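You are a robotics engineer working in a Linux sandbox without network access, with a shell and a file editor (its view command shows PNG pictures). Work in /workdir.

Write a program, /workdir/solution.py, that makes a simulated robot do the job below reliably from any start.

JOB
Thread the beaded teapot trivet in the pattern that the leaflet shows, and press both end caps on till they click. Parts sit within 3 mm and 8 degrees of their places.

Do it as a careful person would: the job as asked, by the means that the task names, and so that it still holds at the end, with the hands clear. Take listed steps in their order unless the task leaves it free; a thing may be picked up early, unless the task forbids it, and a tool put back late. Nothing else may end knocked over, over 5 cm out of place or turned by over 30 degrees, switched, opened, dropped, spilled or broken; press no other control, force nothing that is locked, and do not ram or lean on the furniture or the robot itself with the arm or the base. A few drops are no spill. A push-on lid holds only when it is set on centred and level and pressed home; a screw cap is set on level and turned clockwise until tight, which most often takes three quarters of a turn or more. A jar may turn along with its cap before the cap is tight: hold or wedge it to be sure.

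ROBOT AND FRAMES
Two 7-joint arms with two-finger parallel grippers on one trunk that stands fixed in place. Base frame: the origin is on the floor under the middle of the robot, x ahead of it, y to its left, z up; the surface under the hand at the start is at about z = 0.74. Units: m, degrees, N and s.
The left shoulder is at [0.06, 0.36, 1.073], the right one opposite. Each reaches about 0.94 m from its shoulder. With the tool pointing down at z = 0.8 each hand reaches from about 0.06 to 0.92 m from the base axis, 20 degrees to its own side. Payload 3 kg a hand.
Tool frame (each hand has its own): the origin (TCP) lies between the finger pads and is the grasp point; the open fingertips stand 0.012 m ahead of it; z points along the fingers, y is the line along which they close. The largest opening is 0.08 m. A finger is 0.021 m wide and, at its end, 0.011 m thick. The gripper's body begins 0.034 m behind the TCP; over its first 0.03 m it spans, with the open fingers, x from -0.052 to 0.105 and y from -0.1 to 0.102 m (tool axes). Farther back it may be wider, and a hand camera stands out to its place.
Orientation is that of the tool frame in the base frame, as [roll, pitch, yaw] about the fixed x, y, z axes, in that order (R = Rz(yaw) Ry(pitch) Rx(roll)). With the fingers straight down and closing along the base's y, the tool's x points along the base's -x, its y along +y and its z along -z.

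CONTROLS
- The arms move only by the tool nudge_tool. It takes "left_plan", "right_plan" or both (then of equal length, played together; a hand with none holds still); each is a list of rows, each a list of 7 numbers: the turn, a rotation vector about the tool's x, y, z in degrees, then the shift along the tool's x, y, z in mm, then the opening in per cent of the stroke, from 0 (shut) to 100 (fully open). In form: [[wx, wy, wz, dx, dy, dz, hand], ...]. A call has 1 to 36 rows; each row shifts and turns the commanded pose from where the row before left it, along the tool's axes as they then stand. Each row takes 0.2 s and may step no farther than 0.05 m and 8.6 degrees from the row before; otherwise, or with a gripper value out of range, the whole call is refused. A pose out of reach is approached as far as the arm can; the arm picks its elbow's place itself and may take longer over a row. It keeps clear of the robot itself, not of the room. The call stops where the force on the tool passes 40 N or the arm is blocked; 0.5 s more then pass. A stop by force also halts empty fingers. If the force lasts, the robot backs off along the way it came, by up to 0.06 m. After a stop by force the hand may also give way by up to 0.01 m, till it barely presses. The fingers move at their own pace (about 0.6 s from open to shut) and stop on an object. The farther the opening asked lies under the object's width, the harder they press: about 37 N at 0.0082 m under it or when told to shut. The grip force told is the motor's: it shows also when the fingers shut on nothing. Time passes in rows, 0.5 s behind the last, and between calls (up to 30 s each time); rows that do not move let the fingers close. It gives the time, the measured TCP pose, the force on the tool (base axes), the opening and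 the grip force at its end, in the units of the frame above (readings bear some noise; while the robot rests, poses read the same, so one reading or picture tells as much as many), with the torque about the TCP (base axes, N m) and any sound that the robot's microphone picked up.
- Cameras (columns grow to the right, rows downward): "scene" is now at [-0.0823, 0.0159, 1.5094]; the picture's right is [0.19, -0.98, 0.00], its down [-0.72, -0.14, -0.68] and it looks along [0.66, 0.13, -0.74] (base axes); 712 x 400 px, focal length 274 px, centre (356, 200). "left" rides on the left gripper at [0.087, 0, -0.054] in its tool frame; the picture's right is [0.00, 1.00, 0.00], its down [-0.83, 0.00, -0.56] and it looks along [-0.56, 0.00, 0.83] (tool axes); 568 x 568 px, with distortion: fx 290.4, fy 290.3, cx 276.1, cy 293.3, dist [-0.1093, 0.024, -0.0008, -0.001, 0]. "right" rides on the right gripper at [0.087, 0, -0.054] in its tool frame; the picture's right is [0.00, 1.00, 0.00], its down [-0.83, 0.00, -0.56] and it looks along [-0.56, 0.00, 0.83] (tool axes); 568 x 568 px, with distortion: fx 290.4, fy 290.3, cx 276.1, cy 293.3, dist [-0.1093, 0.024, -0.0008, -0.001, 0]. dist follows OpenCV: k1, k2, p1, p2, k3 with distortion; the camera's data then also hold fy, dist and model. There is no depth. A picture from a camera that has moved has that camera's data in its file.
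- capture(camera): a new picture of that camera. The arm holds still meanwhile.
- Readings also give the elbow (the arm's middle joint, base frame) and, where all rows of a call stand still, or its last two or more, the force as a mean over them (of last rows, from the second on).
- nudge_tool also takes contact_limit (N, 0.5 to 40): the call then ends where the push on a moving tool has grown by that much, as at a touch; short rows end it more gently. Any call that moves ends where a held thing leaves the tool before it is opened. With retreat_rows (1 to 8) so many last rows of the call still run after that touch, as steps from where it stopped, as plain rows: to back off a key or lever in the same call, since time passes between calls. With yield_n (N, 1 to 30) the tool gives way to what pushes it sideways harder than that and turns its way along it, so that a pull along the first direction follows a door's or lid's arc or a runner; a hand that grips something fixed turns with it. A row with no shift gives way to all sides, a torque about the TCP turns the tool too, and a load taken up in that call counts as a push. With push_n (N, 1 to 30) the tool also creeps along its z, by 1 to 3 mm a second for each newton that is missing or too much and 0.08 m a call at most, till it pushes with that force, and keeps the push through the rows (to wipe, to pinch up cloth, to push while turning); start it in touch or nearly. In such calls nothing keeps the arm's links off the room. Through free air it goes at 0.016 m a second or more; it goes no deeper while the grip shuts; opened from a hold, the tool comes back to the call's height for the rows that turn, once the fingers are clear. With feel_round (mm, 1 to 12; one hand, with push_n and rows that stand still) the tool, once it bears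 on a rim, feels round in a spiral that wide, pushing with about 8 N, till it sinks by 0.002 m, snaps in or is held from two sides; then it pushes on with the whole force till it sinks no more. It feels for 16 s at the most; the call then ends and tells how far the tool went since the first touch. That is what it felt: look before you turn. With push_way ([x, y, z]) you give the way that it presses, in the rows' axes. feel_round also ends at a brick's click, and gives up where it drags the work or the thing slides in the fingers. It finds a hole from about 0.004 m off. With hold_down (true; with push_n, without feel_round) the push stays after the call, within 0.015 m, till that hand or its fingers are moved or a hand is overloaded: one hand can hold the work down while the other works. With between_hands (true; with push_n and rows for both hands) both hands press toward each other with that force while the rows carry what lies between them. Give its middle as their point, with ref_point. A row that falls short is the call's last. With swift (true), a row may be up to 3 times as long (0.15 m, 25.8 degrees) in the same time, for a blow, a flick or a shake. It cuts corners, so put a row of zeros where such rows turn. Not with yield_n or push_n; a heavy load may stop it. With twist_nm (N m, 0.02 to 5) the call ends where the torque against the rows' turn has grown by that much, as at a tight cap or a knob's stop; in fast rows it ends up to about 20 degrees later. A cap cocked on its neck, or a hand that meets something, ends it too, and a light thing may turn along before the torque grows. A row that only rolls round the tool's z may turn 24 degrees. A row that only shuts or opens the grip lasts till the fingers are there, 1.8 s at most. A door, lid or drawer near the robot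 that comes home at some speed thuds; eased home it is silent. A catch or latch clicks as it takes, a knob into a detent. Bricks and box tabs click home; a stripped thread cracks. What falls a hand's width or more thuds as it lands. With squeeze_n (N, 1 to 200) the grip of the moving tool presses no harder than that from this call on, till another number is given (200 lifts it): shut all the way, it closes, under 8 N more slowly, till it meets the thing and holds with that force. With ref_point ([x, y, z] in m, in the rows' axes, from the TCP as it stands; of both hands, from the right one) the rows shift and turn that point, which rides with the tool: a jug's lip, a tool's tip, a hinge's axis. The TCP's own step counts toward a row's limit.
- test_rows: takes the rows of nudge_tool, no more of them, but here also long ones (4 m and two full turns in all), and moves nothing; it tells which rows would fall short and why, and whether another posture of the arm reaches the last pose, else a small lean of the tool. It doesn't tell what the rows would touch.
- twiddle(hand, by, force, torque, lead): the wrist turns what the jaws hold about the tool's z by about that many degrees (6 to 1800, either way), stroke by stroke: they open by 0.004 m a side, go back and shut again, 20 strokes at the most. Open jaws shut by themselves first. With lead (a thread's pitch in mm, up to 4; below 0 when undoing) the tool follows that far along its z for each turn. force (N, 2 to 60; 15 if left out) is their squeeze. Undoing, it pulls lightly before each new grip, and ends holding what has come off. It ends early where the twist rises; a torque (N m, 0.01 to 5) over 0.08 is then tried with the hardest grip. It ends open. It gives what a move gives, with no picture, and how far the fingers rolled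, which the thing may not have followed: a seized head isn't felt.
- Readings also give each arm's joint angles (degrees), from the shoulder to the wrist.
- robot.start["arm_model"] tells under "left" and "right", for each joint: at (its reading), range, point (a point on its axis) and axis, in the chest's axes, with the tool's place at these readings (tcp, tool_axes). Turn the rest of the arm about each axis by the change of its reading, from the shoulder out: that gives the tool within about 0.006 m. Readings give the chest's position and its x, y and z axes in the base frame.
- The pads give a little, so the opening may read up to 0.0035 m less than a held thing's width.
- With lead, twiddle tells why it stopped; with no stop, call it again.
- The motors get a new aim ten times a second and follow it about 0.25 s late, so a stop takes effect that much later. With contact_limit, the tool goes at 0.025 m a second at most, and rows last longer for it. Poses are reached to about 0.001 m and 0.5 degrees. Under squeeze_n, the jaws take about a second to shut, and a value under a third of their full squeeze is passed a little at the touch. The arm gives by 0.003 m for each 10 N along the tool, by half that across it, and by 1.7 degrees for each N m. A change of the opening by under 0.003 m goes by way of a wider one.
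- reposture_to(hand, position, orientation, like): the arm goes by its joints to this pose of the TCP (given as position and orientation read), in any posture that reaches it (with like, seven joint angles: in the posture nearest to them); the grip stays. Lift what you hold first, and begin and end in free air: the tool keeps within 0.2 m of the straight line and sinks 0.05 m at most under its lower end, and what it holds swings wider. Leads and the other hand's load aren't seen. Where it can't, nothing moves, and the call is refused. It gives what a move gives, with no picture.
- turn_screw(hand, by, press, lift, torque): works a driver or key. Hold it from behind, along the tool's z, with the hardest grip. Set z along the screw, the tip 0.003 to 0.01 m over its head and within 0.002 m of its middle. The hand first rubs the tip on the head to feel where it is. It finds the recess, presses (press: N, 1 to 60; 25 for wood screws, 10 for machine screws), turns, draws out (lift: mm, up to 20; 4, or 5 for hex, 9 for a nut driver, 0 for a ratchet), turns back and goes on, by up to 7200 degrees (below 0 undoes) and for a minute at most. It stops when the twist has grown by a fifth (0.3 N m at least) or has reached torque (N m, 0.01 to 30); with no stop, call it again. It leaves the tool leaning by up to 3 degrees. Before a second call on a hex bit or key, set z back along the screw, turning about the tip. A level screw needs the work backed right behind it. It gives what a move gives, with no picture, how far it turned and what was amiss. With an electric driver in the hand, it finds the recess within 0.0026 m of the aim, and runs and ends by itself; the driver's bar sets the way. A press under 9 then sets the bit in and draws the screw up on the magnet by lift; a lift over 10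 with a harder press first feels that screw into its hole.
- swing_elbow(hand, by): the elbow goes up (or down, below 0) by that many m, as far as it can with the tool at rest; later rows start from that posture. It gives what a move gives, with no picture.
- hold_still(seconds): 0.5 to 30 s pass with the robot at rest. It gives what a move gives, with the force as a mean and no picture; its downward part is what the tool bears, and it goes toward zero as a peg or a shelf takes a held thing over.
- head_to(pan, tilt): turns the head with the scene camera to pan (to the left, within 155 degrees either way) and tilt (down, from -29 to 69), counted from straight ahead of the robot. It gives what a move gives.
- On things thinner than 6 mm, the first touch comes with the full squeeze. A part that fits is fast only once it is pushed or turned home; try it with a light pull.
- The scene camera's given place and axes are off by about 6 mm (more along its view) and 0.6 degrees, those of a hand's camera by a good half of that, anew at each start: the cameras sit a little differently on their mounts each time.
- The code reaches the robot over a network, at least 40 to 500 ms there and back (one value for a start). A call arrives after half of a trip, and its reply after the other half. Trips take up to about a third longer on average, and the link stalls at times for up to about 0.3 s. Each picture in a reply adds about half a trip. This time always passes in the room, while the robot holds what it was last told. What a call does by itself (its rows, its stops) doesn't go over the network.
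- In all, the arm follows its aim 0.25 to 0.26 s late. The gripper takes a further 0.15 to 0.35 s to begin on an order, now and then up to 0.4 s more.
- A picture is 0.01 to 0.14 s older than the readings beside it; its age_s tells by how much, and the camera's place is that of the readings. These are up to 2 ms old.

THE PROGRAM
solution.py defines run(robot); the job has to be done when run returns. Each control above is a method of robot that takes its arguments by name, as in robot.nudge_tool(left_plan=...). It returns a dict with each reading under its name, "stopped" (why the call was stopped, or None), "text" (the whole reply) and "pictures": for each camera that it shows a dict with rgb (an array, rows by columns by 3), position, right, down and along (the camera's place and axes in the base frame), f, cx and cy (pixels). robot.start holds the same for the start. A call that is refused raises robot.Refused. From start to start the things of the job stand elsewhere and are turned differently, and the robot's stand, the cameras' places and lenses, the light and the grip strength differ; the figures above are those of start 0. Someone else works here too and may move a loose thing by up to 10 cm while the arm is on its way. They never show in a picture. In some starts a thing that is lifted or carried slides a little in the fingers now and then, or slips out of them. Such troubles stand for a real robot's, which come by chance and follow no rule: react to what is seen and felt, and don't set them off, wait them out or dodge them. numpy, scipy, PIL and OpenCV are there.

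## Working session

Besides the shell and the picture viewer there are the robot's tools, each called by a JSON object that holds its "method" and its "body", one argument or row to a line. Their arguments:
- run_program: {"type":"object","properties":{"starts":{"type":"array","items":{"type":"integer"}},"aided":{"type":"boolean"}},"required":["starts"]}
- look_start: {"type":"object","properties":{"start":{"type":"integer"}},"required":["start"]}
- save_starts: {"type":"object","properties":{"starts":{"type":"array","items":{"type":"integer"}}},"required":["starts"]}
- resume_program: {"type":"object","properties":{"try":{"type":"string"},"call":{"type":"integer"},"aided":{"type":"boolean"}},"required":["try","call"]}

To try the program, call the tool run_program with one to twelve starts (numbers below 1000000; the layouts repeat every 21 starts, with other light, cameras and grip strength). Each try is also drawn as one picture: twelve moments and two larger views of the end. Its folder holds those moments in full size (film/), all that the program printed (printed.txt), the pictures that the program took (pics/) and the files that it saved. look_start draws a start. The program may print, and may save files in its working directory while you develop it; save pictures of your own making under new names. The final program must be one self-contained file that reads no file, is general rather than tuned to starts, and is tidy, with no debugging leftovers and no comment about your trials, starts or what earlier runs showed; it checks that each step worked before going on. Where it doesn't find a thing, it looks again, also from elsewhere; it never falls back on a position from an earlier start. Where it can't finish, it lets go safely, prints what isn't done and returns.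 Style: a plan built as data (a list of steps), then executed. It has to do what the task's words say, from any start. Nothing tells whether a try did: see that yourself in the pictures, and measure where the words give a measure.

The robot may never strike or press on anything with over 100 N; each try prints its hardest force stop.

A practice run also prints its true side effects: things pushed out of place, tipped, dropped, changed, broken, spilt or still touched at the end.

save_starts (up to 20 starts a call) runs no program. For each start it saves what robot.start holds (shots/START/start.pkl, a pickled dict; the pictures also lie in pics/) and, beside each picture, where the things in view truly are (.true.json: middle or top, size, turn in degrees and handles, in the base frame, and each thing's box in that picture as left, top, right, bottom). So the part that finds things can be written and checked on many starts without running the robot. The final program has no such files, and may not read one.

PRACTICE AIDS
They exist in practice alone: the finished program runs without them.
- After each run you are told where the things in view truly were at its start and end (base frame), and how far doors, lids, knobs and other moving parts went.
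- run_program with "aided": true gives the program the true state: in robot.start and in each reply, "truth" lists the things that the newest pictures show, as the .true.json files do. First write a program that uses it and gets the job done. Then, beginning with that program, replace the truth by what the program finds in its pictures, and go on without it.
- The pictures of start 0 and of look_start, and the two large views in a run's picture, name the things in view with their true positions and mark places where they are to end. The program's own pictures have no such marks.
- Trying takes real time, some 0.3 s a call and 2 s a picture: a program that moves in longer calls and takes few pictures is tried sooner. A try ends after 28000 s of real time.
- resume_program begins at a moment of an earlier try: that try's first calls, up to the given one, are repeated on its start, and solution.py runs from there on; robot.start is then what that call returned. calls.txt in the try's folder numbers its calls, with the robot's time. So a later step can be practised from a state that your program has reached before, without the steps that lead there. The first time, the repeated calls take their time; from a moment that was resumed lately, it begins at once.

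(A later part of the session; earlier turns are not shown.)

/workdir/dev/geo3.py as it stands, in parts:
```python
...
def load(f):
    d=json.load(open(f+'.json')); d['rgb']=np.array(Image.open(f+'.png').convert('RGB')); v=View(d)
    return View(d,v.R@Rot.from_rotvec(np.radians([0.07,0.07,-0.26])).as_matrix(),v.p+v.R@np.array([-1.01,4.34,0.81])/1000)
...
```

{"method": "run_program", "body": {
  "starts": [6,10,3,12,1],
  "aided": true
}}

```text
start 6: the program ran to its end; ended at 71 s after 33 calls; force stops 0; side effects: none; picture: runs/008_start6/film.png
truly, at the start (base frame, m): large red bead middle [0.909, 0.18, 0.752], turned 41.0 degrees; large cream bead middle [0.588, -0.219, 0.763], turned 115.0 degrees; large cream bead middle [0.742, -0.13, 0.763], turned -2.0 degrees; large red bead middle [0.612, 0.443, 0.763], turned 20.0 degrees; large black bead middle [0.731, 0.179, 0.763], turned -7.0 degrees; large green bead middle [0.669, 0.482, 0.763], turned -38.0 degrees; large green bead middle [0.827, 0.004, 0.763], turned 160.0 degrees; large black bead middle [0.514, 0.1, 0.763], turned -52.0 degrees; large black bead middle [0.726, 0.432, 0.763], turned -3.0 degrees; large green bead middle [0.519, 0.324, 0.763], turned 86.0 degrees; large green bead middle [0.748, 0.283, 0.763], turned -39.0 degrees; large black bead middle [0.574, 0.347, 0.763], turned 47.0 degrees; large red bead middle [0.521, -0.024, 0.763], turned -27.0 degrees; large cream bead middle [0.523, 0.396, 0.763], turned -27.0 degrees; large cream bead middle [0.747, 0.353, 0.763], turned -52.0 degrees; large red bead middle [0.747, 0.029, 0.763], turned -91.0 degrees
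truly, at the end (base frame, m): large red bead middle [0.909, 0.18, 0.752], turned 41.0 degrees; large cream bead middle [0.588, -0.219, 0.763], turned 115.0 degrees; large cream bead middle [0.742, -0.13, 0.763], turned -2.0 degrees; large red bead middle [0.612, 0.443, 0.763], turned 20.0 degrees; large black bead middle [0.731, 0.179, 0.763], turned -7.0 degrees; large green bead middle [0.669, 0.482, 0.763], turned -38.0 degrees; large green bead middle [0.827, 0.004, 0.763], turned 160.0 degrees; large black bead middle [0.514, 0.1, 0.763], turned -51.0 degrees; large green bead middle [0.519, 0.324, 0.763], turned 86.0 degrees; large black bead middle [0.574, 0.347, 0.763], turned 47.0 degrees; large red bead middle [0.521, -0.024, 0.763], turned -27.0 degrees; large cream bead middle [0.523, 0.396, 0.763], turned -27.0 degrees; large red bead middle [0.747, 0.029, 0.763], turned -91.0 degrees; thin pale bar middle [0.573, 0.222, 0.757], turned -132.0 degrees; thick dark bar middle [0.822, 0.251, 0.76], turned 102.0 degrees; wooden end cap middle [0.884, 0.085, 0.75], turned -117.0 degrees
0.6] gap 0.0798 0.1
     {'name': 'large red bead', 'centre': [0.909, 0.18, 0.752], 'size': [0.025, 0.025, 0.022], 'yaw': 41.0, 'tilt': 43, 'foot_top_z': [0.736, 0.769]}
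go left [0.8498 0.09   0.96  ] err [-1.1  0.9 -0.5] [-0.1  0.1  0. ]  t 46.1 F [-0.4, -0.1, -0.1] gap 0.0798 0.1
go left [0.8534 0.1196 0.96  ] err [ 0.3  1.2 -1.1] [-0.04  0.1  -0.09]  t 49.1 F [0.7, -0.7, 0.4] gap 0.0798 0.1
go left [0.8534 0.1196 0.7961] err [-1.   0.9 -1. ] [-0.08  0.1  -0.18]  t 51.2 F [0.1, 0.3, -0.3] gap 0.0798 0.0
     {'name': 'large red bead', 'centre': [0.909, 0.18, 0.752], 'size': [0.025, 0.025, 0.022], 'yaw': 41.0, 'tilt': 43, 'foot_top_z': [0.736, 0.769]}
go left [0.8534 0.1196 0.96  ] err [-0.2  1.4  0.2] [ 0.02  0.1  -0.18]  t 53.9 F [0.1, 0.0, -0.4] gap 0.0798 0.2
go left [0.7903 0.1166 0.96  ] err [-0.4  0.  -0.2] [-0.1  0.2  0.1]  t 57.0 F [-0.5, 0.1, 0.5] gap 0.0798 0.0
go left [0.7903 0.1166 0.845 ] err [-0.5 -0.3 -0.5] [-0.1  0.1  0.1]  t 59.0 F [0.6, 0.2, -0.1] gap 0.0798 0.1
     {'name': 'large red bead', 'centre': [0.909, 0.18, 0.752], 'size': [0.025, 0.025, 0.022], 'yaw': 41.0, 'tilt': 43, 'foot_top_z': [0.736, 0.769]}
go left [0.7903 0.1166 0.96  ] err [0.2 1.1 0. ] [-0.1  0.2  0.1]  t 61.5 F [0.7, -0.1, -0.2] gap 0.0798 0.0
go left [0.7951 0.1369 0.96  ] err [-0.4  0.8 -0.6] [ 0.18 -0.   -0.1 ]  t 65.9 F [0.1, -0.2, -0.1] gap 0.0798 0.1
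go left [0.7951 0.1369 0.8124] err [-0.6  1.  -0.1] [ 0.18 -0.   -0.1 ]  t 68.0 F [-1.0, 0.2, 0.2] gap 0.0798 0.0
     {'name': 'large red bead', 'centre': [0.909, 0.18, 0.752], 'size': [0.025, 0.025, 0.022], 'yaw': 41.0, 'tilt': 43, 'foot_top_z': [0.736, 0.769]}
go left [0.7951 0.1369 0.96  ] err [-1.1 -0.  -0.8] [ 0.17 -0.   -0.2 ]  t 70.8 F [0.2, 0.7, -0.6] gap 0.0798 0.1
     {'name': 'large red bead', 'centre': [0.909, 0.18, 0.752], 'size': [0.025, 0.025, 0.022], 'yaw': 41.0, 'tilt': 43, 'foot_top_z': [0.736, 0.769]}

start 10: the program ran to its end; ended at 65 s after 33 calls; force stops 0; side effects: none; picture: runs/008_start10/film.png
truly, at the start (base frame, m): large red bead middle [0.673, 0.04, 0.763], turned -94.0 degrees; large cream bead middle [0.796, -0.004, 0.763], turned 4.0 degrees; large cream bead middle [0.561, 0.146, 0.763], turned 7.0 degrees; large red bead middle [0.779, 0.221, 0.763], turned -110.0 degrees; large black bead middle [0.483, -0.001, 0.763], turned 31.0 degrees; large green bead middle [0.831, 0.295, 0.752], turned 77.0 degrees; large green bead middle [0.685, -0.02, 0.763], turned 85.0 degrees; large black bead middle [0.57, -0.273, 0.763], turned 160.0 degrees; large black bead middle [0.734, 0.219, 0.763], turned 96.0 degrees; large green bead middle [0.532, 0.481, 0.763], turned 135.0 degrees; large green bead middle [0.465, 0.355, 0.763], turned 113.0 degrees; large black bead middle [0.473, 0.432, 0.763], turned -89.0 degrees; large red bead middle [0.543, -0.219, 0.763], turned 121.0 degrees; large cream bead middle [0.711, 0.284, 0.763], turned -20.0 degrees; large cream bead middle [0.765, 0.179, 0.763], turned -171.0 degrees; large red bead middle [0.461, -0.105, 0.763], turned 148.0 degrees
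truly, at the end (base frame, m): large red bead middle [0.673, 0.04, 0.763], turned -94.0 degrees; large cream bead middle [0.796, -0.004, 0.763], turned 4.0 degrees; large cream bead middle [0.561, 0.146, 0.763], turned 7.0 degrees; large red bead middle [0.779, 0.221, 0.763], turned -110.0 degrees; large black bead middle [0.483, -0.001, 0.763], turned 31.0 degrees; large green bead middle [0.685, -0.02, 0.763], turned 85.0 degrees; large black bead middle [0.57, -0.273, 0.763], turned 160.0 degrees; large black bead middle [0.734, 0.219, 0.763], turned 96.0 degrees; large green bead middle [0.532, 0.481, 0.763], turned 135.0 degrees; large green bead middle [0.465, 0.355, 0.763], turned 113.0 degrees; large black bead middle [0.473, 0.432, 0.763], turned -89.0 degrees; large red bead middle [0.543, -0.219, 0.763], turned 121.0 degrees; large cream bead middle [0.765, 0.179, 0.763], turned -171.0 degrees; large red bead middle [0.461, -0.105, 0.763], turned 148.0 degrees; thin pale bar middle [0.49, 0.125, 0.757], turned 83.0 degrees; thick dark bar middle [0.67, 0.337, 0.76], turned -9.0 degrees
 0.0, -0.4] gap 0.0797 0.1
     {'name': 'large green bead', 'centre': [0.831, 0.295, 0.752], 'size': [0.025, 0.025, 0.022], 'yaw': 77.0, 'tilt': 98, 'foot_top_z': [0.734, 0.771]}
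go left [0.8148 0.135  0.96  ] err [-0.  -0.2  0.7] [-0.   0.2 -0. ]  t 41.1 F [-0.7, 0.0, 0.5] gap 0.0797 0.0
go left [0.8299 0.1611 0.96  ] err [ 0.1  0.4 -0.4] [-0.08 -0.1  -0.18]  t 44.0 F [1.0, 0.0, 0.3] gap 0.0797 0.0
go left [0.8299 0.1611 0.7961] err [0.3 0.3 0.6] [ 0.06 -0.   -0.09]  t 46.0 F [-0.1, 0.5, 0.6] gap 0.0797 0.1
     {'name': 'large green bead', 'centre': [0.831, 0.295, 0.752], 'size': [0.025, 0.025, 0.022], 'yaw': 77.0, 'tilt': 98, 'foot_top_z': [0.734, 0.771]}
go left [0.8299 0.1611 0.96  ] err [ 0.9 -0.4  0.4] [-0.04  0.   -0.09]  t 48.6 F [-0.1, 0.3, 0.2] gap 0.0797 0.1
go left [0.8004 0.145  0.96  ] err [ 0.7 -0.1  0.4] [0.1 0.  0.1]  t 51.7 F [-0.6, 0.1, -0.2] gap 0.0797 0.1
go left [0.8004 0.145  0.845 ] err [-0.  -0.5 -0.5] [0.1 0.  0.2]  t 53.5 F [0.4, -0.3, -0.7] gap 0.0797 0.0
     {'name': 'large green bead', 'centre': [0.831, 0.295, 0.752], 'size': [0.025, 0.025, 0.022], 'yaw': 77.0, 'tilt': 98, 'foot_top_z': [0.734, 0.771]}
go left [0.8004 0.145  0.96  ] err [ 1.  -0.1  0.4] [0.1 0.  0.1]  t 55.7 F [-0.5, 0.1, 0.1] gap 0.0797 0.1
go left [0.7939 0.1691 0.96  ] err [ 0.6  0.4 -0.3] [ 0.3 -0.   0. ]  t 60.0 F [0.6, -0.1, -0.8] gap 0.0797 0.1
go left [0.7939 0.1691 0.8124] err [-0.2  0.5 -0.1] [ 0.3 -0.   0. ]  t 62.0 F [-0.3, -0.3, 0.2] gap 0.0797 0.2
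     {'name': 'large green bead', 'centre': [0.831, 0.295, 0.752], 'size': [0.025, 0.025, 0.022], 'yaw': 77.0, 'tilt': 98, 'foot_top_z': [0.734, 0.771]}
go left [0.7939 0.1691 0.96  ] err [0.6 0.7 0.3] [ 0.3 -0.   0. ]  t 64.5 F [0.3, 0.8, -0.5] gap 0.0797 0.1
     {'name': 'large green bead', 'centre': [0.831, 0.295, 0.752], 'size': [0.025, 0.025, 0.022], 'yaw': 77.0, 'tilt': 98, 'foot_top_z': [0.734, 0.771]}

start 3: the program ran to its end; ended at 28 s after 17 calls; force stops 0; side effects: none; picture: runs/008_start3/film.png
truly, at the start (base frame, m): large red bead middle [0.656, -0.187, 0.763], turned 65.0 degrees; large cream bead middle [0.679, -0.323, 0.763], turned 42.0 degrees; large cream bead middle [0.749, -0.234, 0.763], turned 28.0 degrees; large red bead middle [0.787, 0.206, 0.763], turned -103.0 degrees; large black bead middle [0.839, -0.214, 0.763], turned 75.0 degrees; large green bead middle [0.665, 0.329, 0.763], turned 107.0 degrees; large green bead middle [0.65, -0.27, 0.763], turned 21.0 degrees; large black bead middle [0.531, -0.27, 0.763], turned -180.0 degrees; large black bead middle [0.562, 0.315, 0.763], turned -16.0 degrees; large green bead middle [0.715, 0.301, 0.763], turned -52.0 degrees; large green bead middle [0.659, 0.38, 0.763], turned -89.0 degrees; large black bead middle [0.786, 0.11, 0.763], turned 12.0 degrees; large red bead middle [0.764, -0.28, 0.763], turned -106.0 degrees; large cream bead middle [0.512, 0.278, 0.763], turned -116.0 degrees; large cream bead middle [0.697, 0.094, 0.763], turned -30.0 degrees; large red bead middle [0.536, -0.196, 0.763], turned 150.0 degrees
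truly, at the end (base frame, m): large red bead middle [0.656, -0.187, 0.763], turned 65.0 degrees; large cream bead middle [0.679, -0.323, 0.763], turned 42.0 degrees; large cream bead middle [0.749, -0.234, 0.763], turned 28.0 degrees; large red bead middle [0.787, 0.206, 0.763], turned -103.0 degrees; large black bead middle [0.839, -0.214, 0.763], turned 75.0 degrees; large green bead middle [0.665, 0.329, 0.763], turned 107.0 degrees; large green bead middle [0.65, -0.27, 0.763], turned 21.0 degrees; large black bead middle [0.531, -0.27, 0.763], turned -180.0 degrees; large black bead middle [0.562, 0.315, 0.763], turned -16.0 degrees; large green bead middle [0.715, 0.301, 0.763], turned -52.0 degrees; large green bead middle [0.659, 0.38, 0.763], turned -89.0 degrees; large black bead middle [0.786, 0.11, 0.763], turned 12.0 degrees; large red bead middle [0.764, -0.28, 0.763], turned -106.0 degrees; large cream bead middle [0.512, 0.278, 0.763], turned -116.0 degrees; large cream bead middle [0.697, 0.094, 0.763], turned -30.0 degrees; large red bead middle [0.536, -0.196, 0.763], turned 150.0 degrees
go right [ 0.45 -0.4   1.05] err [-0.2 -0.3  0. ] [0. 0. 0.]  t 1.6 F [0.4, -0.2, -0.2] gap 0.0799 0.1
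go left [ 0.8134 -0.0192  0.96  ] err [-0.3  0.1 -0.3] [ 0.06  0.1  -0.09]  t 4.6 F [0.2, 0.7, -0.3] gap 0.08 0.1
go left [ 0.8134 -0.0192  0.7961] err [ 0.2 -0.1 -0.2] [ 0.06 -0.   -0.09]  t 6.4 F [0.8, -0.6, 0.9] gap 0.08 0.1
go left [ 0.8134 -0.0192  0.96  ] err [ 0.1  0.3 -0.3] [ 0.16 -0.   -0.09]  t 8.3 F [0.0, 0.7, 0.8] gap 0.08 0.1
go left [0.8172 0.0112 0.96  ] err [ 0.3 -0.1  0.3] [-0.16 -0.1   0.09]  t 11.0 F [-0.2, 0.0, 0.8] gap 0.08 0.1
go left [0.8172 0.0112 0.7961] err [-0.3  0.2 -0.1] [-0.07 -0.1   0.27]  t 12.8 F [-1.1, -0.5, -0.4] gap 0.08 0.2
go left [0.8172 0.0112 0.96  ] err [-0.1  1.   0. ] [ 0.2 -0.   0. ]  t 14.7 F [-0.3, -0.2, 0.2] gap 0.08 0.1
go left [0.7473 0.0229 0.96  ] err [0.3 0.8 0.9] [ 0.2 -0.  -0.3]  t 17.5 F [0.4, -0.5, 0.0] gap 0.08 0.0
go left [0.7473 0.0229 0.845 ] err [-0.6  0.9 -0.8] [ 0.2 -0.  -0.2]  t 19.1 F [-0.9, 0.3, -0.1] gap 0.08 0.1
go left [0.7473 0.0229 0.96  ] err [-0.3  0.5 -0.4] [ 0.2 -0.  -0.2]  t 20.8 F [-0.2, 0.7, -0.2] gap 0.08 0.1
go left [0.7628 0.0389 0.96  ] err [0.6 1.  0.2] [ 0.2  0.2 -0. ]  t 24.8 F [0.1, -0.2, -0.6] gap 0.08 0.0
go left [0.7628 0.0389 0.8124] err [0.1 0.4 0.3] [ 0.2  0.2 -0. ]  t 26.5 F [0.4, 0.6, -0.7] gap 0.08 0.1
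go left [0.7628 0.0389 0.96  ] err [0.1 0.2 0.3] [ 0.2  0.2 -0. ]  t 28.4 F [0.8, 0.3, 0.5] gap 0.08 0.1

start 12: the program ran to its end; ended at 29 s after 17 calls; force stops 0; side effects: none; picture: runs/008_start12/film.png
truly, at the start (base frame, m): large red bead middle [0.541, -0.228, 0.763], turned 1.0 degrees; large cream bead middle [0.697, -0.025, 0.763], turned 65.0 degrees; large cream bead middle [0.602, -0.126, 0.763], turned -109.0 degrees; large red bead middle [0.648, 0.478, 0.763], turned 129.0 degrees; large black bead middle [0.594, -0.244, 0.763], turned 130.0 degrees; large green bead middle [0.75, 0.365, 0.763], turned 30.0 degrees; large green bead middle [0.621, -0.006, 0.763], turned -139.0 degrees; large black bead middle [0.677, -0.097, 0.763], turned 106.0 degrees; large black bead middle [0.878, 0.226, 0.752], turned 95.0 degrees; large green bead middle [0.538, 0.363, 0.763], turned 151.0 degrees; large green bead middle [0.679, 0.419, 0.763], turned 129.0 degrees; large black bead middle [0.611, 0.266, 0.763], turned -180.0 degrees; large red bead middle [0.549, -0.153, 0.763], turned 128.0 degrees; large cream bead middle [0.661, 0.346, 0.763], turned 32.0 degrees; large cream bead middle [0.526, 0.429, 0.763], turned 3.0 degrees; large red bead middle [0.699, 0.053, 0.763], turned 33.0 degrees
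truly, at the end (base frame, m): large red bead middle [0.541, -0.228, 0.763], turned 1.0 degrees; large cream bead middle [0.697, -0.025, 0.763], turned 65.0 degrees; large cream bead middle [0.602, -0.126, 0.763], turned -109.0 degrees; large red bead middle [0.648, 0.478, 0.763], turned 129.0 degrees; large black bead middle [0.594, -0.244, 0.763], turned 130.0 degrees; large green bead middle [0.75, 0.365, 0.763], turned 30.0 degrees; large green bead middle [0.621, -0.006, 0.763], turned -139.0 degrees; large black bead middle [0.677, -0.097, 0.763], turned 106.0 degrees; large black bead middle [0.878, 0.226, 0.752], turned 95.0 degrees; large green bead middle [0.538, 0.363, 0.763], turned 151.0 degrees; large green bead middle [0.679, 0.419, 0.763], turned 129.0 degrees; large black bead middle [0.611, 0.266, 0.763], turned -180.0 degrees; large red bead middle [0.549, -0.153, 0.763], turned 128.0 degrees; large cream bead middle [0.661, 0.346, 0.763], turned 32.0 degrees; large cream bead middle [0.526, 0.429, 0.763], turned 3.0 degrees; large red bead middle [0.699, 0.053, 0.763], turned 33.0 degrees
 arm wa t 6.2 F [0.2, 0.3, 0.3] gap 0.08 0.0
     {'name': 'large black bead', 'centre': [0.878, 0.226, 0.752], 'size': [0.025, 0.025, 0.022], 'yaw': 95.0, 'tilt': 82, 'foot_top_z': [0.736, 0.768]}
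go left [0.8478 0.226  0.96  ] err [-1.3  0.2 -1.9] [ 0.06  0.1  -0.09]  t 8.2 F [0.2, -0.2, -0.7] gap 0.08 0.1
go left [0.8629 0.2521 0.96  ] err [-0.5 -0.1 -1.9] [ 0. -0.  0.]  t 10.9 F [0.3, 0.0, 0.9] gap 0.08 0.1
go left [0.8629 0.2521 0.7961] err [ 0.4 -2.  -0.5] [0.14 0.1  0.09]  t 12.7 F [0.6, -0.2, 0.4] gap 0.08 0.1
     {'name': 'large black bead', 'centre': [0.878, 0.226, 0.752], 'size': [0.025, 0.025, 0.022], 'yaw': 95.0, 'tilt': 82, 'foot_top_z': [0.736, 0.768]}
go left [0.8629 0.2521 0.96  ] err [-1.4 -0.  -2.1] [0.14 0.1  0.09]  t 14.8 F [-0.1, 0.8, 0.0] gap 0.08 0.1
go left [0.8206 0.2339 0.96  ] err [-0.2  0.  -1.7] [0.2 0.3 0.3]  t 17.6 F [0.0, -0.4, 0.0] gap 0.08 0.1
go left [0.8206 0.2339 0.845 ] err [-0.9  0.6 -0.5] [0.2 0.3 0.3]  t 19.3 F [-0.2, 0.0, 0.9] gap 0.08 0.1
     {'name': 'large black bead', 'centre': [0.878, 0.226, 0.752], 'size': [0.025, 0.025, 0.022], 'yaw': 95.0, 'tilt': 82, 'foot_top_z': [0.736, 0.768]}
go left [0.8206 0.2339 0.96  ] err [-1.1  0.4 -1. ] [0.2 0.3 0.3]  t 21.1 F [-0.1, -0.2, 0.4] gap 0.08 0.0
go left [0.8136 0.255  0.96  ] err [-1.4  0.  -2.7] [ 0.37 -0.   -0.2 ]  t 25.1 F [0.7, -0.5, 0.5] gap 0.08 0.2
go left [0.8136 0.255  0.8124] err [-2.   0.7 -2.5] [ 0.37 -0.   -0.2 ]  t 27.0 F [0.2, 0.5, -0.2] gap 0.08 0.0
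     {'name': 'large black bead', 'centre': [0.878, 0.226, 0.752], 'size': [0.025, 0.025, 0.022], 'yaw': 95.0, 'tilt': 82, 'foot_top_z': [0.736, 0.768]}
go left [0.8136 0.255  0.96  ] err [-0.1 -0.3 -0.6] [ 0.37 -0.   -0.2 ]  t 29.0 F [0.2, 0.4, 1.4] gap 0.08 0.1
     {'name': 'large black bead', 'centre': [0.878, 0.226, 0.752], 'size': [0.025, 0.025, 0.022], 'yaw': 95.0, 'tilt': 82, 'foot_top_z': [0.736, 0.768]}

start 1: the program ran to its end; ended at 30 s after 17 calls; force stops 1, the hardest at 40 N; side effects: none; picture: runs/008_start1/film.png
truly, at the start (base frame, m): large red bead middle [0.781, -0.02, 0.763], turned 13.0 degrees; large cream bead middle [0.557, -0.092, 0.763], turned -4.0 degrees; large cream bead middle [0.689, 0.006, 0.763], turned 106.0 degrees; large red bead middle [0.657, 0.475, 0.763], turned 93.0 degrees; large black bead middle [0.702, -0.053, 0.763], turned -63.0 degrees; large green bead middle [0.731, 0.357, 0.763], turned 81.0 degrees; large green bead middle [0.562, -0.202, 0.763], turned -157.0 degrees; large black bead middle [0.647, 0.08, 0.763], turned 21.0 degrees; large black bead middle [0.615, 0.189, 0.763], turned 117.0 degrees; large green bead middle [0.605, 0.514, 0.763], turned -118.0 degrees; large green bead middle [0.599, 0.307, 0.763], turned 116.0 degrees; large black bead middle [0.721, 0.508, 0.763], turned -28.0 degrees; large red bead middle [0.682, -0.204, 0.763], turned -149.0 degrees; large cream bead middle [0.888, 0.354, 0.763], turned -176.0 degrees; large cream bead middle [0.753, 0.424, 0.763], turned -12.0 degrees; large red bead middle [0.775, -0.107, 0.763], turned 124.0 degrees
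truly, at the end (base frame, m): large red bead middle [0.781, -0.02, 0.763], turned 13.0 degrees; large cream bead middle [0.557, -0.092, 0.763], turned -4.0 degrees; large cream bead middle [0.689, 0.006, 0.763], turned 106.0 degrees; large black bead middle [0.702, -0.053, 0.763], turned -63.0 degrees; large green bead middle [0.562, -0.202, 0.763], turned -157.0 degrees; large black bead middle [0.647, 0.08, 0.763], turned 21.0 degrees; large black bead middle [0.615, 0.189, 0.763], turned 117.0 degrees; large red bead middle [0.682, -0.204, 0.763], turned -149.0 degrees; large red bead middle [0.775, -0.107, 0.763], turned 124.0 degrees; thin pale bar middle [0.909, 0.167, 0.757], turned -83.0 degrees; thick dark bar middle [0.825, 0.212, 0.76], turned -114.0 degrees; wooden end cap middle [0.751, 0.177, 0.761], turned 14.0 degrees; wooden end cap middle [0.648, -0.016, 0.761], turned 168.0 degrees; trivet frame middle [0.705, 0.155, 0.824], turned -90.0 degrees; teal work board middle [0.735, 0.155, 0.752], turned -90.0 degrees; blue rope brass end middle [0.948, 0.212, 0.748], turned 178.0 degrees
 0.1
     {'name': 'thin pale bar', 'centre': [0.909, 0.167, 0.757], 'size': [0.152, 0.02, 0.01], 'yaw': -83.0, 'tilt': 0, 'foot_top_z': [0.752, 0.762]}
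     {'name': 'thick dark bar', 'centre': [0.825, 0.212, 0.76], 'size': [0.152, 0.02, 0.016], 'yaw': -114.0, 'tilt': 0, 'foot_top_z': [0.752, 0.768]}
     {'name': 'wooden end cap', 'centre': [0.751, 0.177, 0.761], 'size': [0.02, 0.02, 0.018], 'yaw': 14.0, 'tilt': 0, 'foot_top_z': [0.752, 0.77]}
     {'name': 'wooden end cap', 'centre': [0.648, -0.016, 0.761], 'size': [0.02, 0.02, 0.018], 'yaw': 168.0, 'tilt': 0, 'foot_top_z': [0.752, 0.77]}
     {'name': 'trivet frame', 'centre': [0.705, 0.155, 0.823], 'size': [0.152, 0.02, 0.143], 'yaw': -90.0, 'tilt': 0, 'foot_top_z': [0.752, 0.895]}
     {'name': 'teal work board', 'centre': [0.735, 0.155, 0.752], 'size': [0.82, 0.36, 0.025], 'yaw': -90.0, 'tilt': 0, 'foot_top_z': [0.74, 0.765]}
go left [0.8016 0.1928 0.96  ] err [-0.2  1.2 -0.3] [-0.32 -0.2  -0.1 ]  t 29.5 F [-0.4, 0.3, 0.1] gap 0.08 0.0
     {'name': 'thin pale bar', 'centre': [0.909, 0.167, 0.757], 'size': [0.152, 0.02, 0.01], 'yaw': -83.0, 'tilt': 0, 'foot_top_z': [0.752, 0.762]}
     {'name': 'thick dark bar', 'centre': [0.825, 0.212, 0.76], 'size': [0.152, 0.02, 0.016], 'yaw': -114.0, 'tilt': 0, 'foot_top_z': [0.752, 0.768]}
     {'name': 'wooden end cap', 'centre': [0.751, 0.177, 0.761], 'size': [0.02, 0.02, 0.018], 'yaw': 14.0, 'tilt': 0, 'foot_top_z': [0.752, 0.77]}
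     {'name': 'wooden end cap', 'centre': [0.648, -0.016, 0.761], 'size': [0.02, 0.02, 0.018], 'yaw': 168.0, 'tilt': 0, 'foot_top_z': [0.752, 0.77]}
     {'name': 'trivet frame', 'centre': [0.705, 0.155, 0.824], 'size': [0.152, 0.02, 0.143], 'yaw': -90.0, 'tilt': 0, 'foot_top_z': [0.752, 0.895]}
     {'name': 'teal work board', 'centre': [0.735, 0.155, 0.752], 'size': [0.82, 0.36, 0.025], 'yaw': -90.0, 'tilt': 0, 'foot_top_z': [0.74, 0.765]}
```

```bash
cd /workdir; ls runs; for r in 008 009 010 011 012; do grep "name" runs/${r}_*/printed.txt | sort -u | cut -c1-190; done; python3 - <<'EOF'
import pickle,glob,numpy as np,cv2
ims=[]
for r in range(8,13):
    for e in pickle.load(open(glob.glob(f'runs/{r:03d}_*/log.pkl')[0],'rb')):
        ims.append(cv2.resize(e['pic']['rgb'][::-1,::-1,::-1][120:380,120:460],None,fx=1.2,fy=1.2))
cv2.imwrite('/tmp/a.png',np.vstack([np.hstack(ims[i:i+4]) for i in range(0,len(ims),4)]))
EOF
```

```text
002_start3
003_start0
004_start0
005_start0
006_start0
007_start0
008_start1
008_start10
008_start12
008_start3
008_start6
runs/008_start1/printed.txt:     {'name': 'blue rope brass end', 'centre': [0.948, 0.212, 0.748], 'size': [0.015, 0.015, 0.04], 'yaw': 178.0, 'tilt': 90, 'foot_top_z': [0.74, 0.755]}
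runs/008_start1/printed.txt:     {'name': 'teal work board', 'centre': [0.735, 0.155, 0.752], 'size': [0.82, 0.36, 0.025], 'yaw': -90.0, 'tilt': 0, 'foot_top_z': [0.74, 0.765]}
runs/008_start1/printed.txt:     {'name': 'thick dark bar', 'centre': [0.825, 0.212, 0.76], 'size': [0.152, 0.02, 0.016], 'yaw': -114.0, 'tilt': 0, 'foot_top_z': [0.752, 0.768]}
runs/008_start1/printed.txt:     {'name': 'thin pale bar', 'centre': [0.909, 0.167, 0.757], 'size': [0.152, 0.02, 0.01], 'yaw': -83.0, 'tilt': 0, 'foot_top_z': [0.752, 0.762]}
runs/008_start1/printed.txt:     {'name': 'trivet frame', 'centre': [0.705, 0.155, 0.823], 'size': [0.152, 0.02, 0.143], 'yaw': -90.0, 'tilt': 0, 'foot_top_z': [0.752, 0.895]}
runs/008_start1/printed.txt:     {'name': 'trivet frame', 'centre': [0.705, 0.155, 0.824], 'size': [0.152, 0.02, 0.143], 'yaw': -90.0, 'tilt': 0, 'foot_top_z': [0.752, 0.895]}
runs/008_start1/printed.txt:     {'name': 'wooden end cap', 'centre': [0.648, -0.016, 0.761], 'size': [0.02, 0.02, 0.018], 'yaw': 168.0, 'tilt': 0, 'foot_top_z': [0.752, 0.77]}
runs/008_start1/printed.txt:     {'name': 'wooden end cap', 'centre': [0.751, 0.177, 0.761], 'size': [0.02, 0.02, 0.018], 'yaw': 14.0, 'tilt': 0, 'foot_top_z': [0.752, 0.77]}
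runs/008_start1/printed.txt:     {'name': 'yellow rope brass end', 'centre': [0.948, 0.143, 0.748], 'size': [0.015, 0.015, 0.04], 'yaw': -1.0, 'tilt': 90, 'foot_top_z': [0.74, 0.755]}
runs/008_start10/printed.txt:     {'name': 'large green bead', 'centre': [0.831, 0.295, 0.752], 'size': [0.025, 0.025, 0.022], 'yaw': 77.0, 'tilt': 98, 'foot_top_z': [0.734, 0.771]}
runs/008_start12/printed.txt:     {'name': 'large black bead', 'centre': [0.878, 0.226, 0.752], 'size': [0.025, 0.025, 0.022], 'yaw': 95.0, 'tilt': 82, 'foot_top_z': [0.736, 0.768]}
runs/008_start6/printed.txt:     {'name': 'large red bead', 'centre': [0.909, 0.18, 0.752], 'size': [0.025, 0.025, 0.022], 'yaw': 41.0, 'tilt': 43, 'foot_top_z': [0.736, 0.769]}grep: runs/009_*/printed.txt: No such file or directory
grep: runs/010_*/printed.txt: No such file or directory
grep: runs/011_*/printed.txt: No such file or directory
grep: runs/012_*/printed.txt: No such file or directory
Traceback (most recent call last):
  File "<stdin>", line 4, in <module>
IndexError: list index out of range
```

View /tmp/a.png

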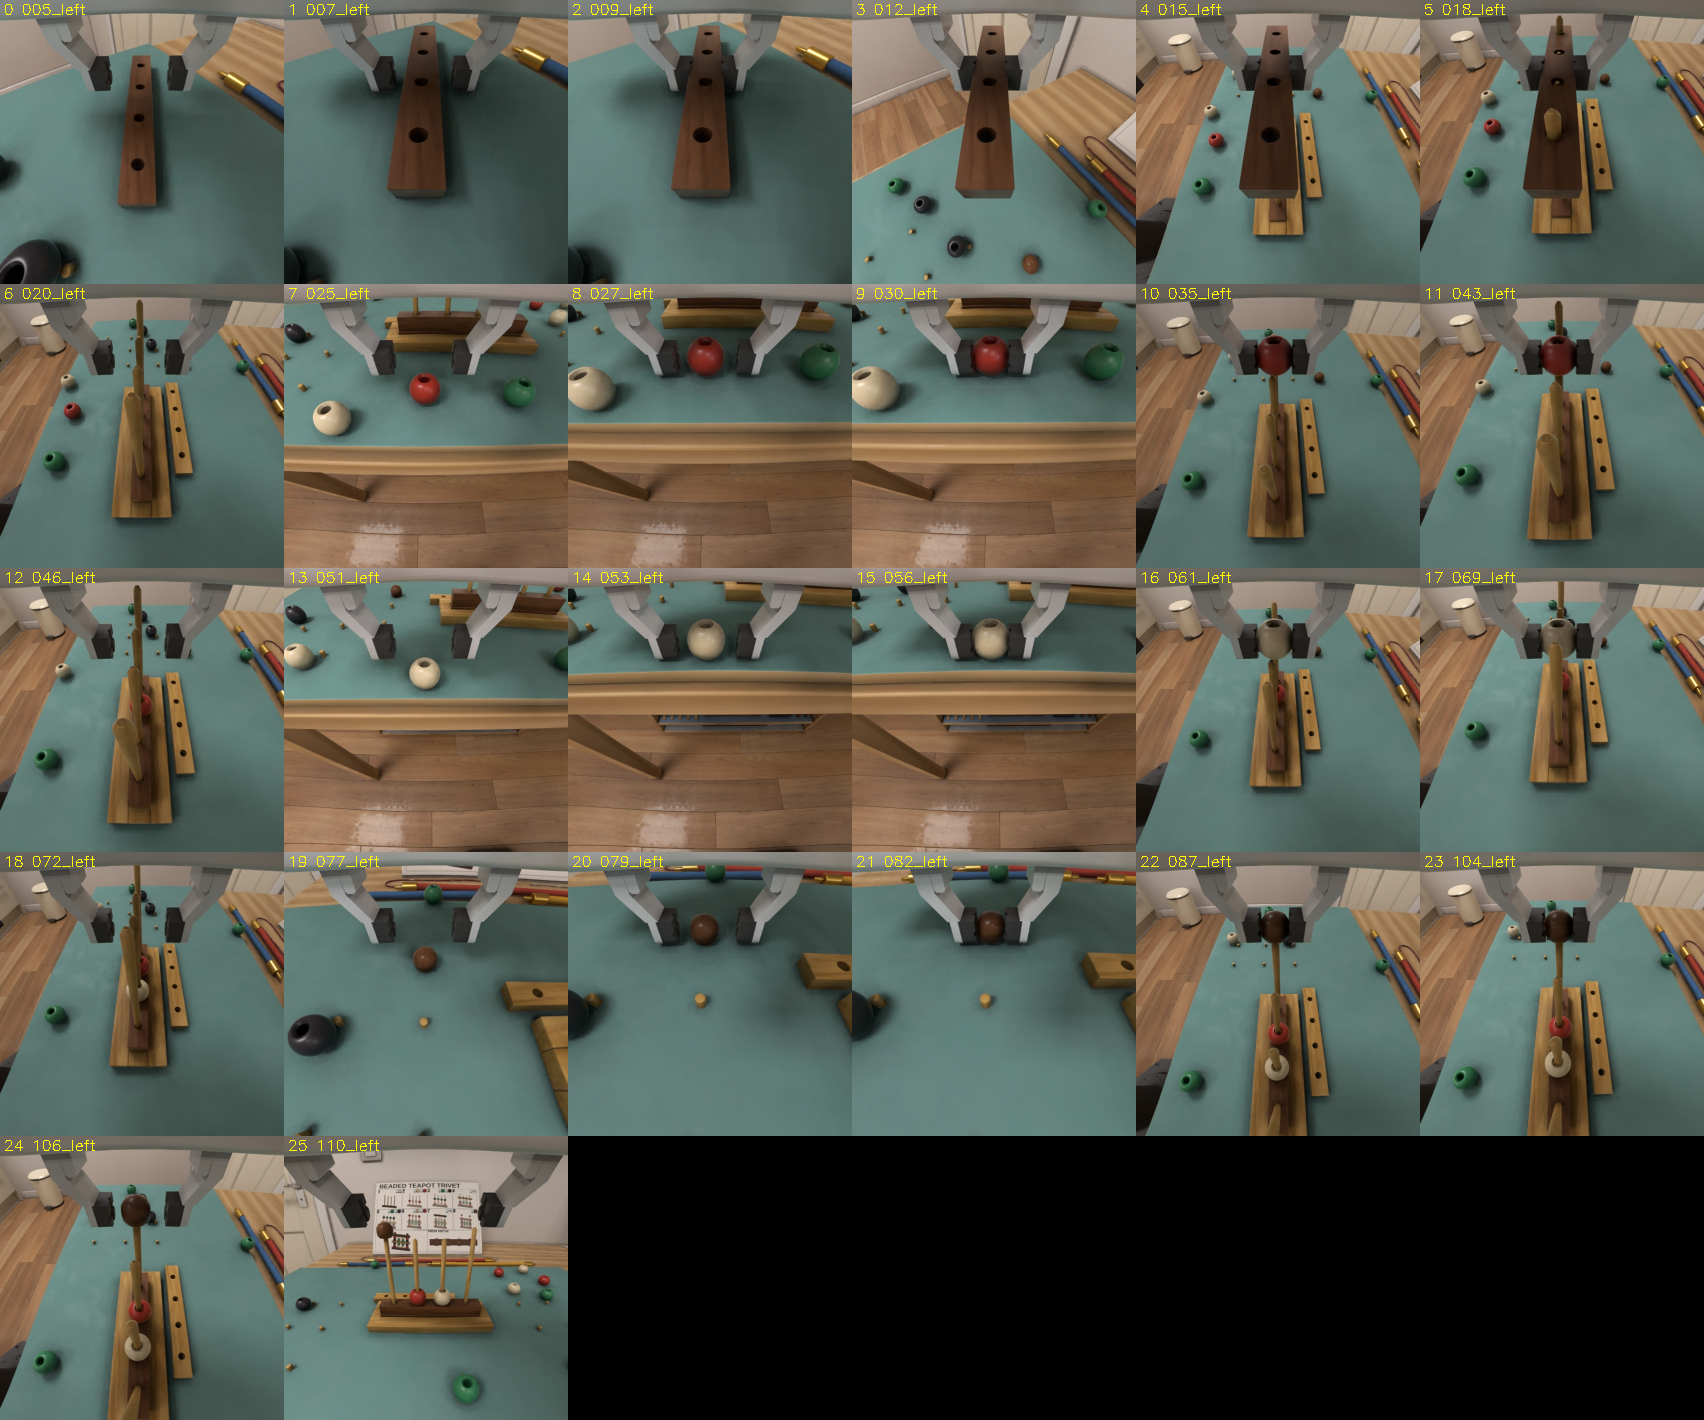

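```bash
cd /workdir; grep -v name runs/008_start1/printed.txt | head -8 | cut -c1-170; grep -v name runs/008_start12/printed.txt | head -4 | cut -c1-170; python3 - <<'EOF'
import pickle,glob,numpy as np,cv2
ims=[]
for r in (6,10,3,12,1):
    L=pickle.load(open(f'runs/008_start{r}/log.pkl','rb'))
    if r==12: print(L[0]['read']['text'])
    for e in L:
        ims.append(cv2.resize(e['pic']['rgb'][::-1,::-1,::-1][130:330,130:450],None,fx=1.25,fy=1.25))
cv2.imwrite('/tmp/a.png',np.vstack([np.hstack(ims[i:i+4]) for i in range(0,len(ims),4)]))
EOF
```

```text
go right [ 0.45 -0.4   1.05] err [-0.1  0.3 -0.1] [-0.1  0.  -0. ]  t 2.1 F [-0.7, -0.8, -0.4] gap 0.0798 0.0
go left [0.8698 0.15   0.96  ] err [ 0.1 -0.5 -0.1] [0.13 0.1  0.27]  t 5.1 F [-0.3, -0.2, -1.0] gap 0.08 0.1
go left [0.8698 0.15   0.7961] err [ 0.7 -1.3  0.9] [0.08 0.1  0.18]  t 7.1 F [-0.6, 0.2, 0.3] gap 0.08 0.0
go left [0.8698 0.15   0.96  ] err [ 0.4 -0.6  0.3] [0.08 0.1  0.18]  t 9.2 F [0.9, 0.2, -1.0] gap 0.08 0.1
go left [0.8615 0.1814 0.96  ] err [ 0.2 -0.6 -0.1] [-0.14 -0.1  -0.09]  t 11.8 F [0.5, 0.2, 0.3] gap 0.08 0.0
go left [0.8615 0.1814 0.7961] err [-0.9 -1.   0. ] [0. 0. 0.]  t 13.7 F [-0.4, 0.2, 0.7] gap 0.08 0.1
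go left [0.8615 0.1814 0.96  ] err [ 0.1 -0.8 -0.2] [0. 0. 0.]  t 15.8 F [-0.2, -0.3, 1.3] gap 0.08 0.0
go left [0.8086 0.1706 0.96  ] err [ 0.3 -0.6  0. ] [-0.  -0.1 -0.2]  t 18.6 F [0.4, -0.2, 0.6] gap 0.08 0.1
go right [ 0.45 -0.4   1.05] err [-0.9 -2.2 -0.2] [0. 0. 0.]  t 1.9 F [0.2, -0.1, 0.5] gap 0.0799 0.1
go left [0.8478 0.226  0.96  ] err [ 1.1 -1.6  0.1] [0.04 0.1  0.09]  t 4.1 F [-0.4, 0.2, -0.3] gap 0.08 0.0
go left [0.8478 0.226  0.7961] err [ 6.9  0.9 15.2] [ 0.23 -1.1  -0.36] stopped in row 6 (left hand): the arm wa t 6.2 F [0.2, 0.3, 0.3] gap 0.08 0.0
go left [0.8478 0.226  0.96  ] err [-1.3  0.2 -1.9] [ 0.06  0.1  -0.09]  t 8.2 F [0.2, -0.2, -0.7] gap 0.08 0.1
time: 6.2
left_position: [0.8547, 0.2269, 0.8113]
left_orientation: [-179.6, 26.1, -179.6]
left_contact_force: [0.2, 0.3, 0.3]
left_ft_torque: [0.02, 0.01, 0.0]
left_finger_gap: 0.08
left_gripper_force: 0.0
left_joint angles: [10.2, 56.8, -1.1, 78.7, -9.8, 18.9, 18.7]
left_elbow: [0.3633, 0.3084, 1.1775]
right_position: [0.4493, -0.4015, 1.0497]
right_orientation: [-180.0, 0.0, 180.0]
right_contact_force: [-0.3, 0.2, -0.6]
right_ft_torque: [-0.02, -0.02, 0.0]
right_finger_gap: 0.0799
right_gripper_force: 0.0
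right_joint angles: [-2.9, -26.1, -3.0, 148.5, -1.6, 57.6, -4.9]
right_elbow: [-0.0054, -0.3623, 1.3916]
left joints allow a turn about the tool's z of: [250.0, -130.0]
the left forearm leant on something, up to 43 N
chest position: [-0.0001, -0.0002, 1.073]
chest axes: [[1.0, 0.0, 0.0001], [0.0, 1.0, 0.0], [-0.0001, 0.0, 1.0]]
head pan, tilt: [7.1, 45.1]
hardest press of base, trunk or arm so far: 43 N
stops so far: 1
stopped in row 6 (left hand): the arm was blocked (forearm on something outside); the commanded pose is now the measured one
```

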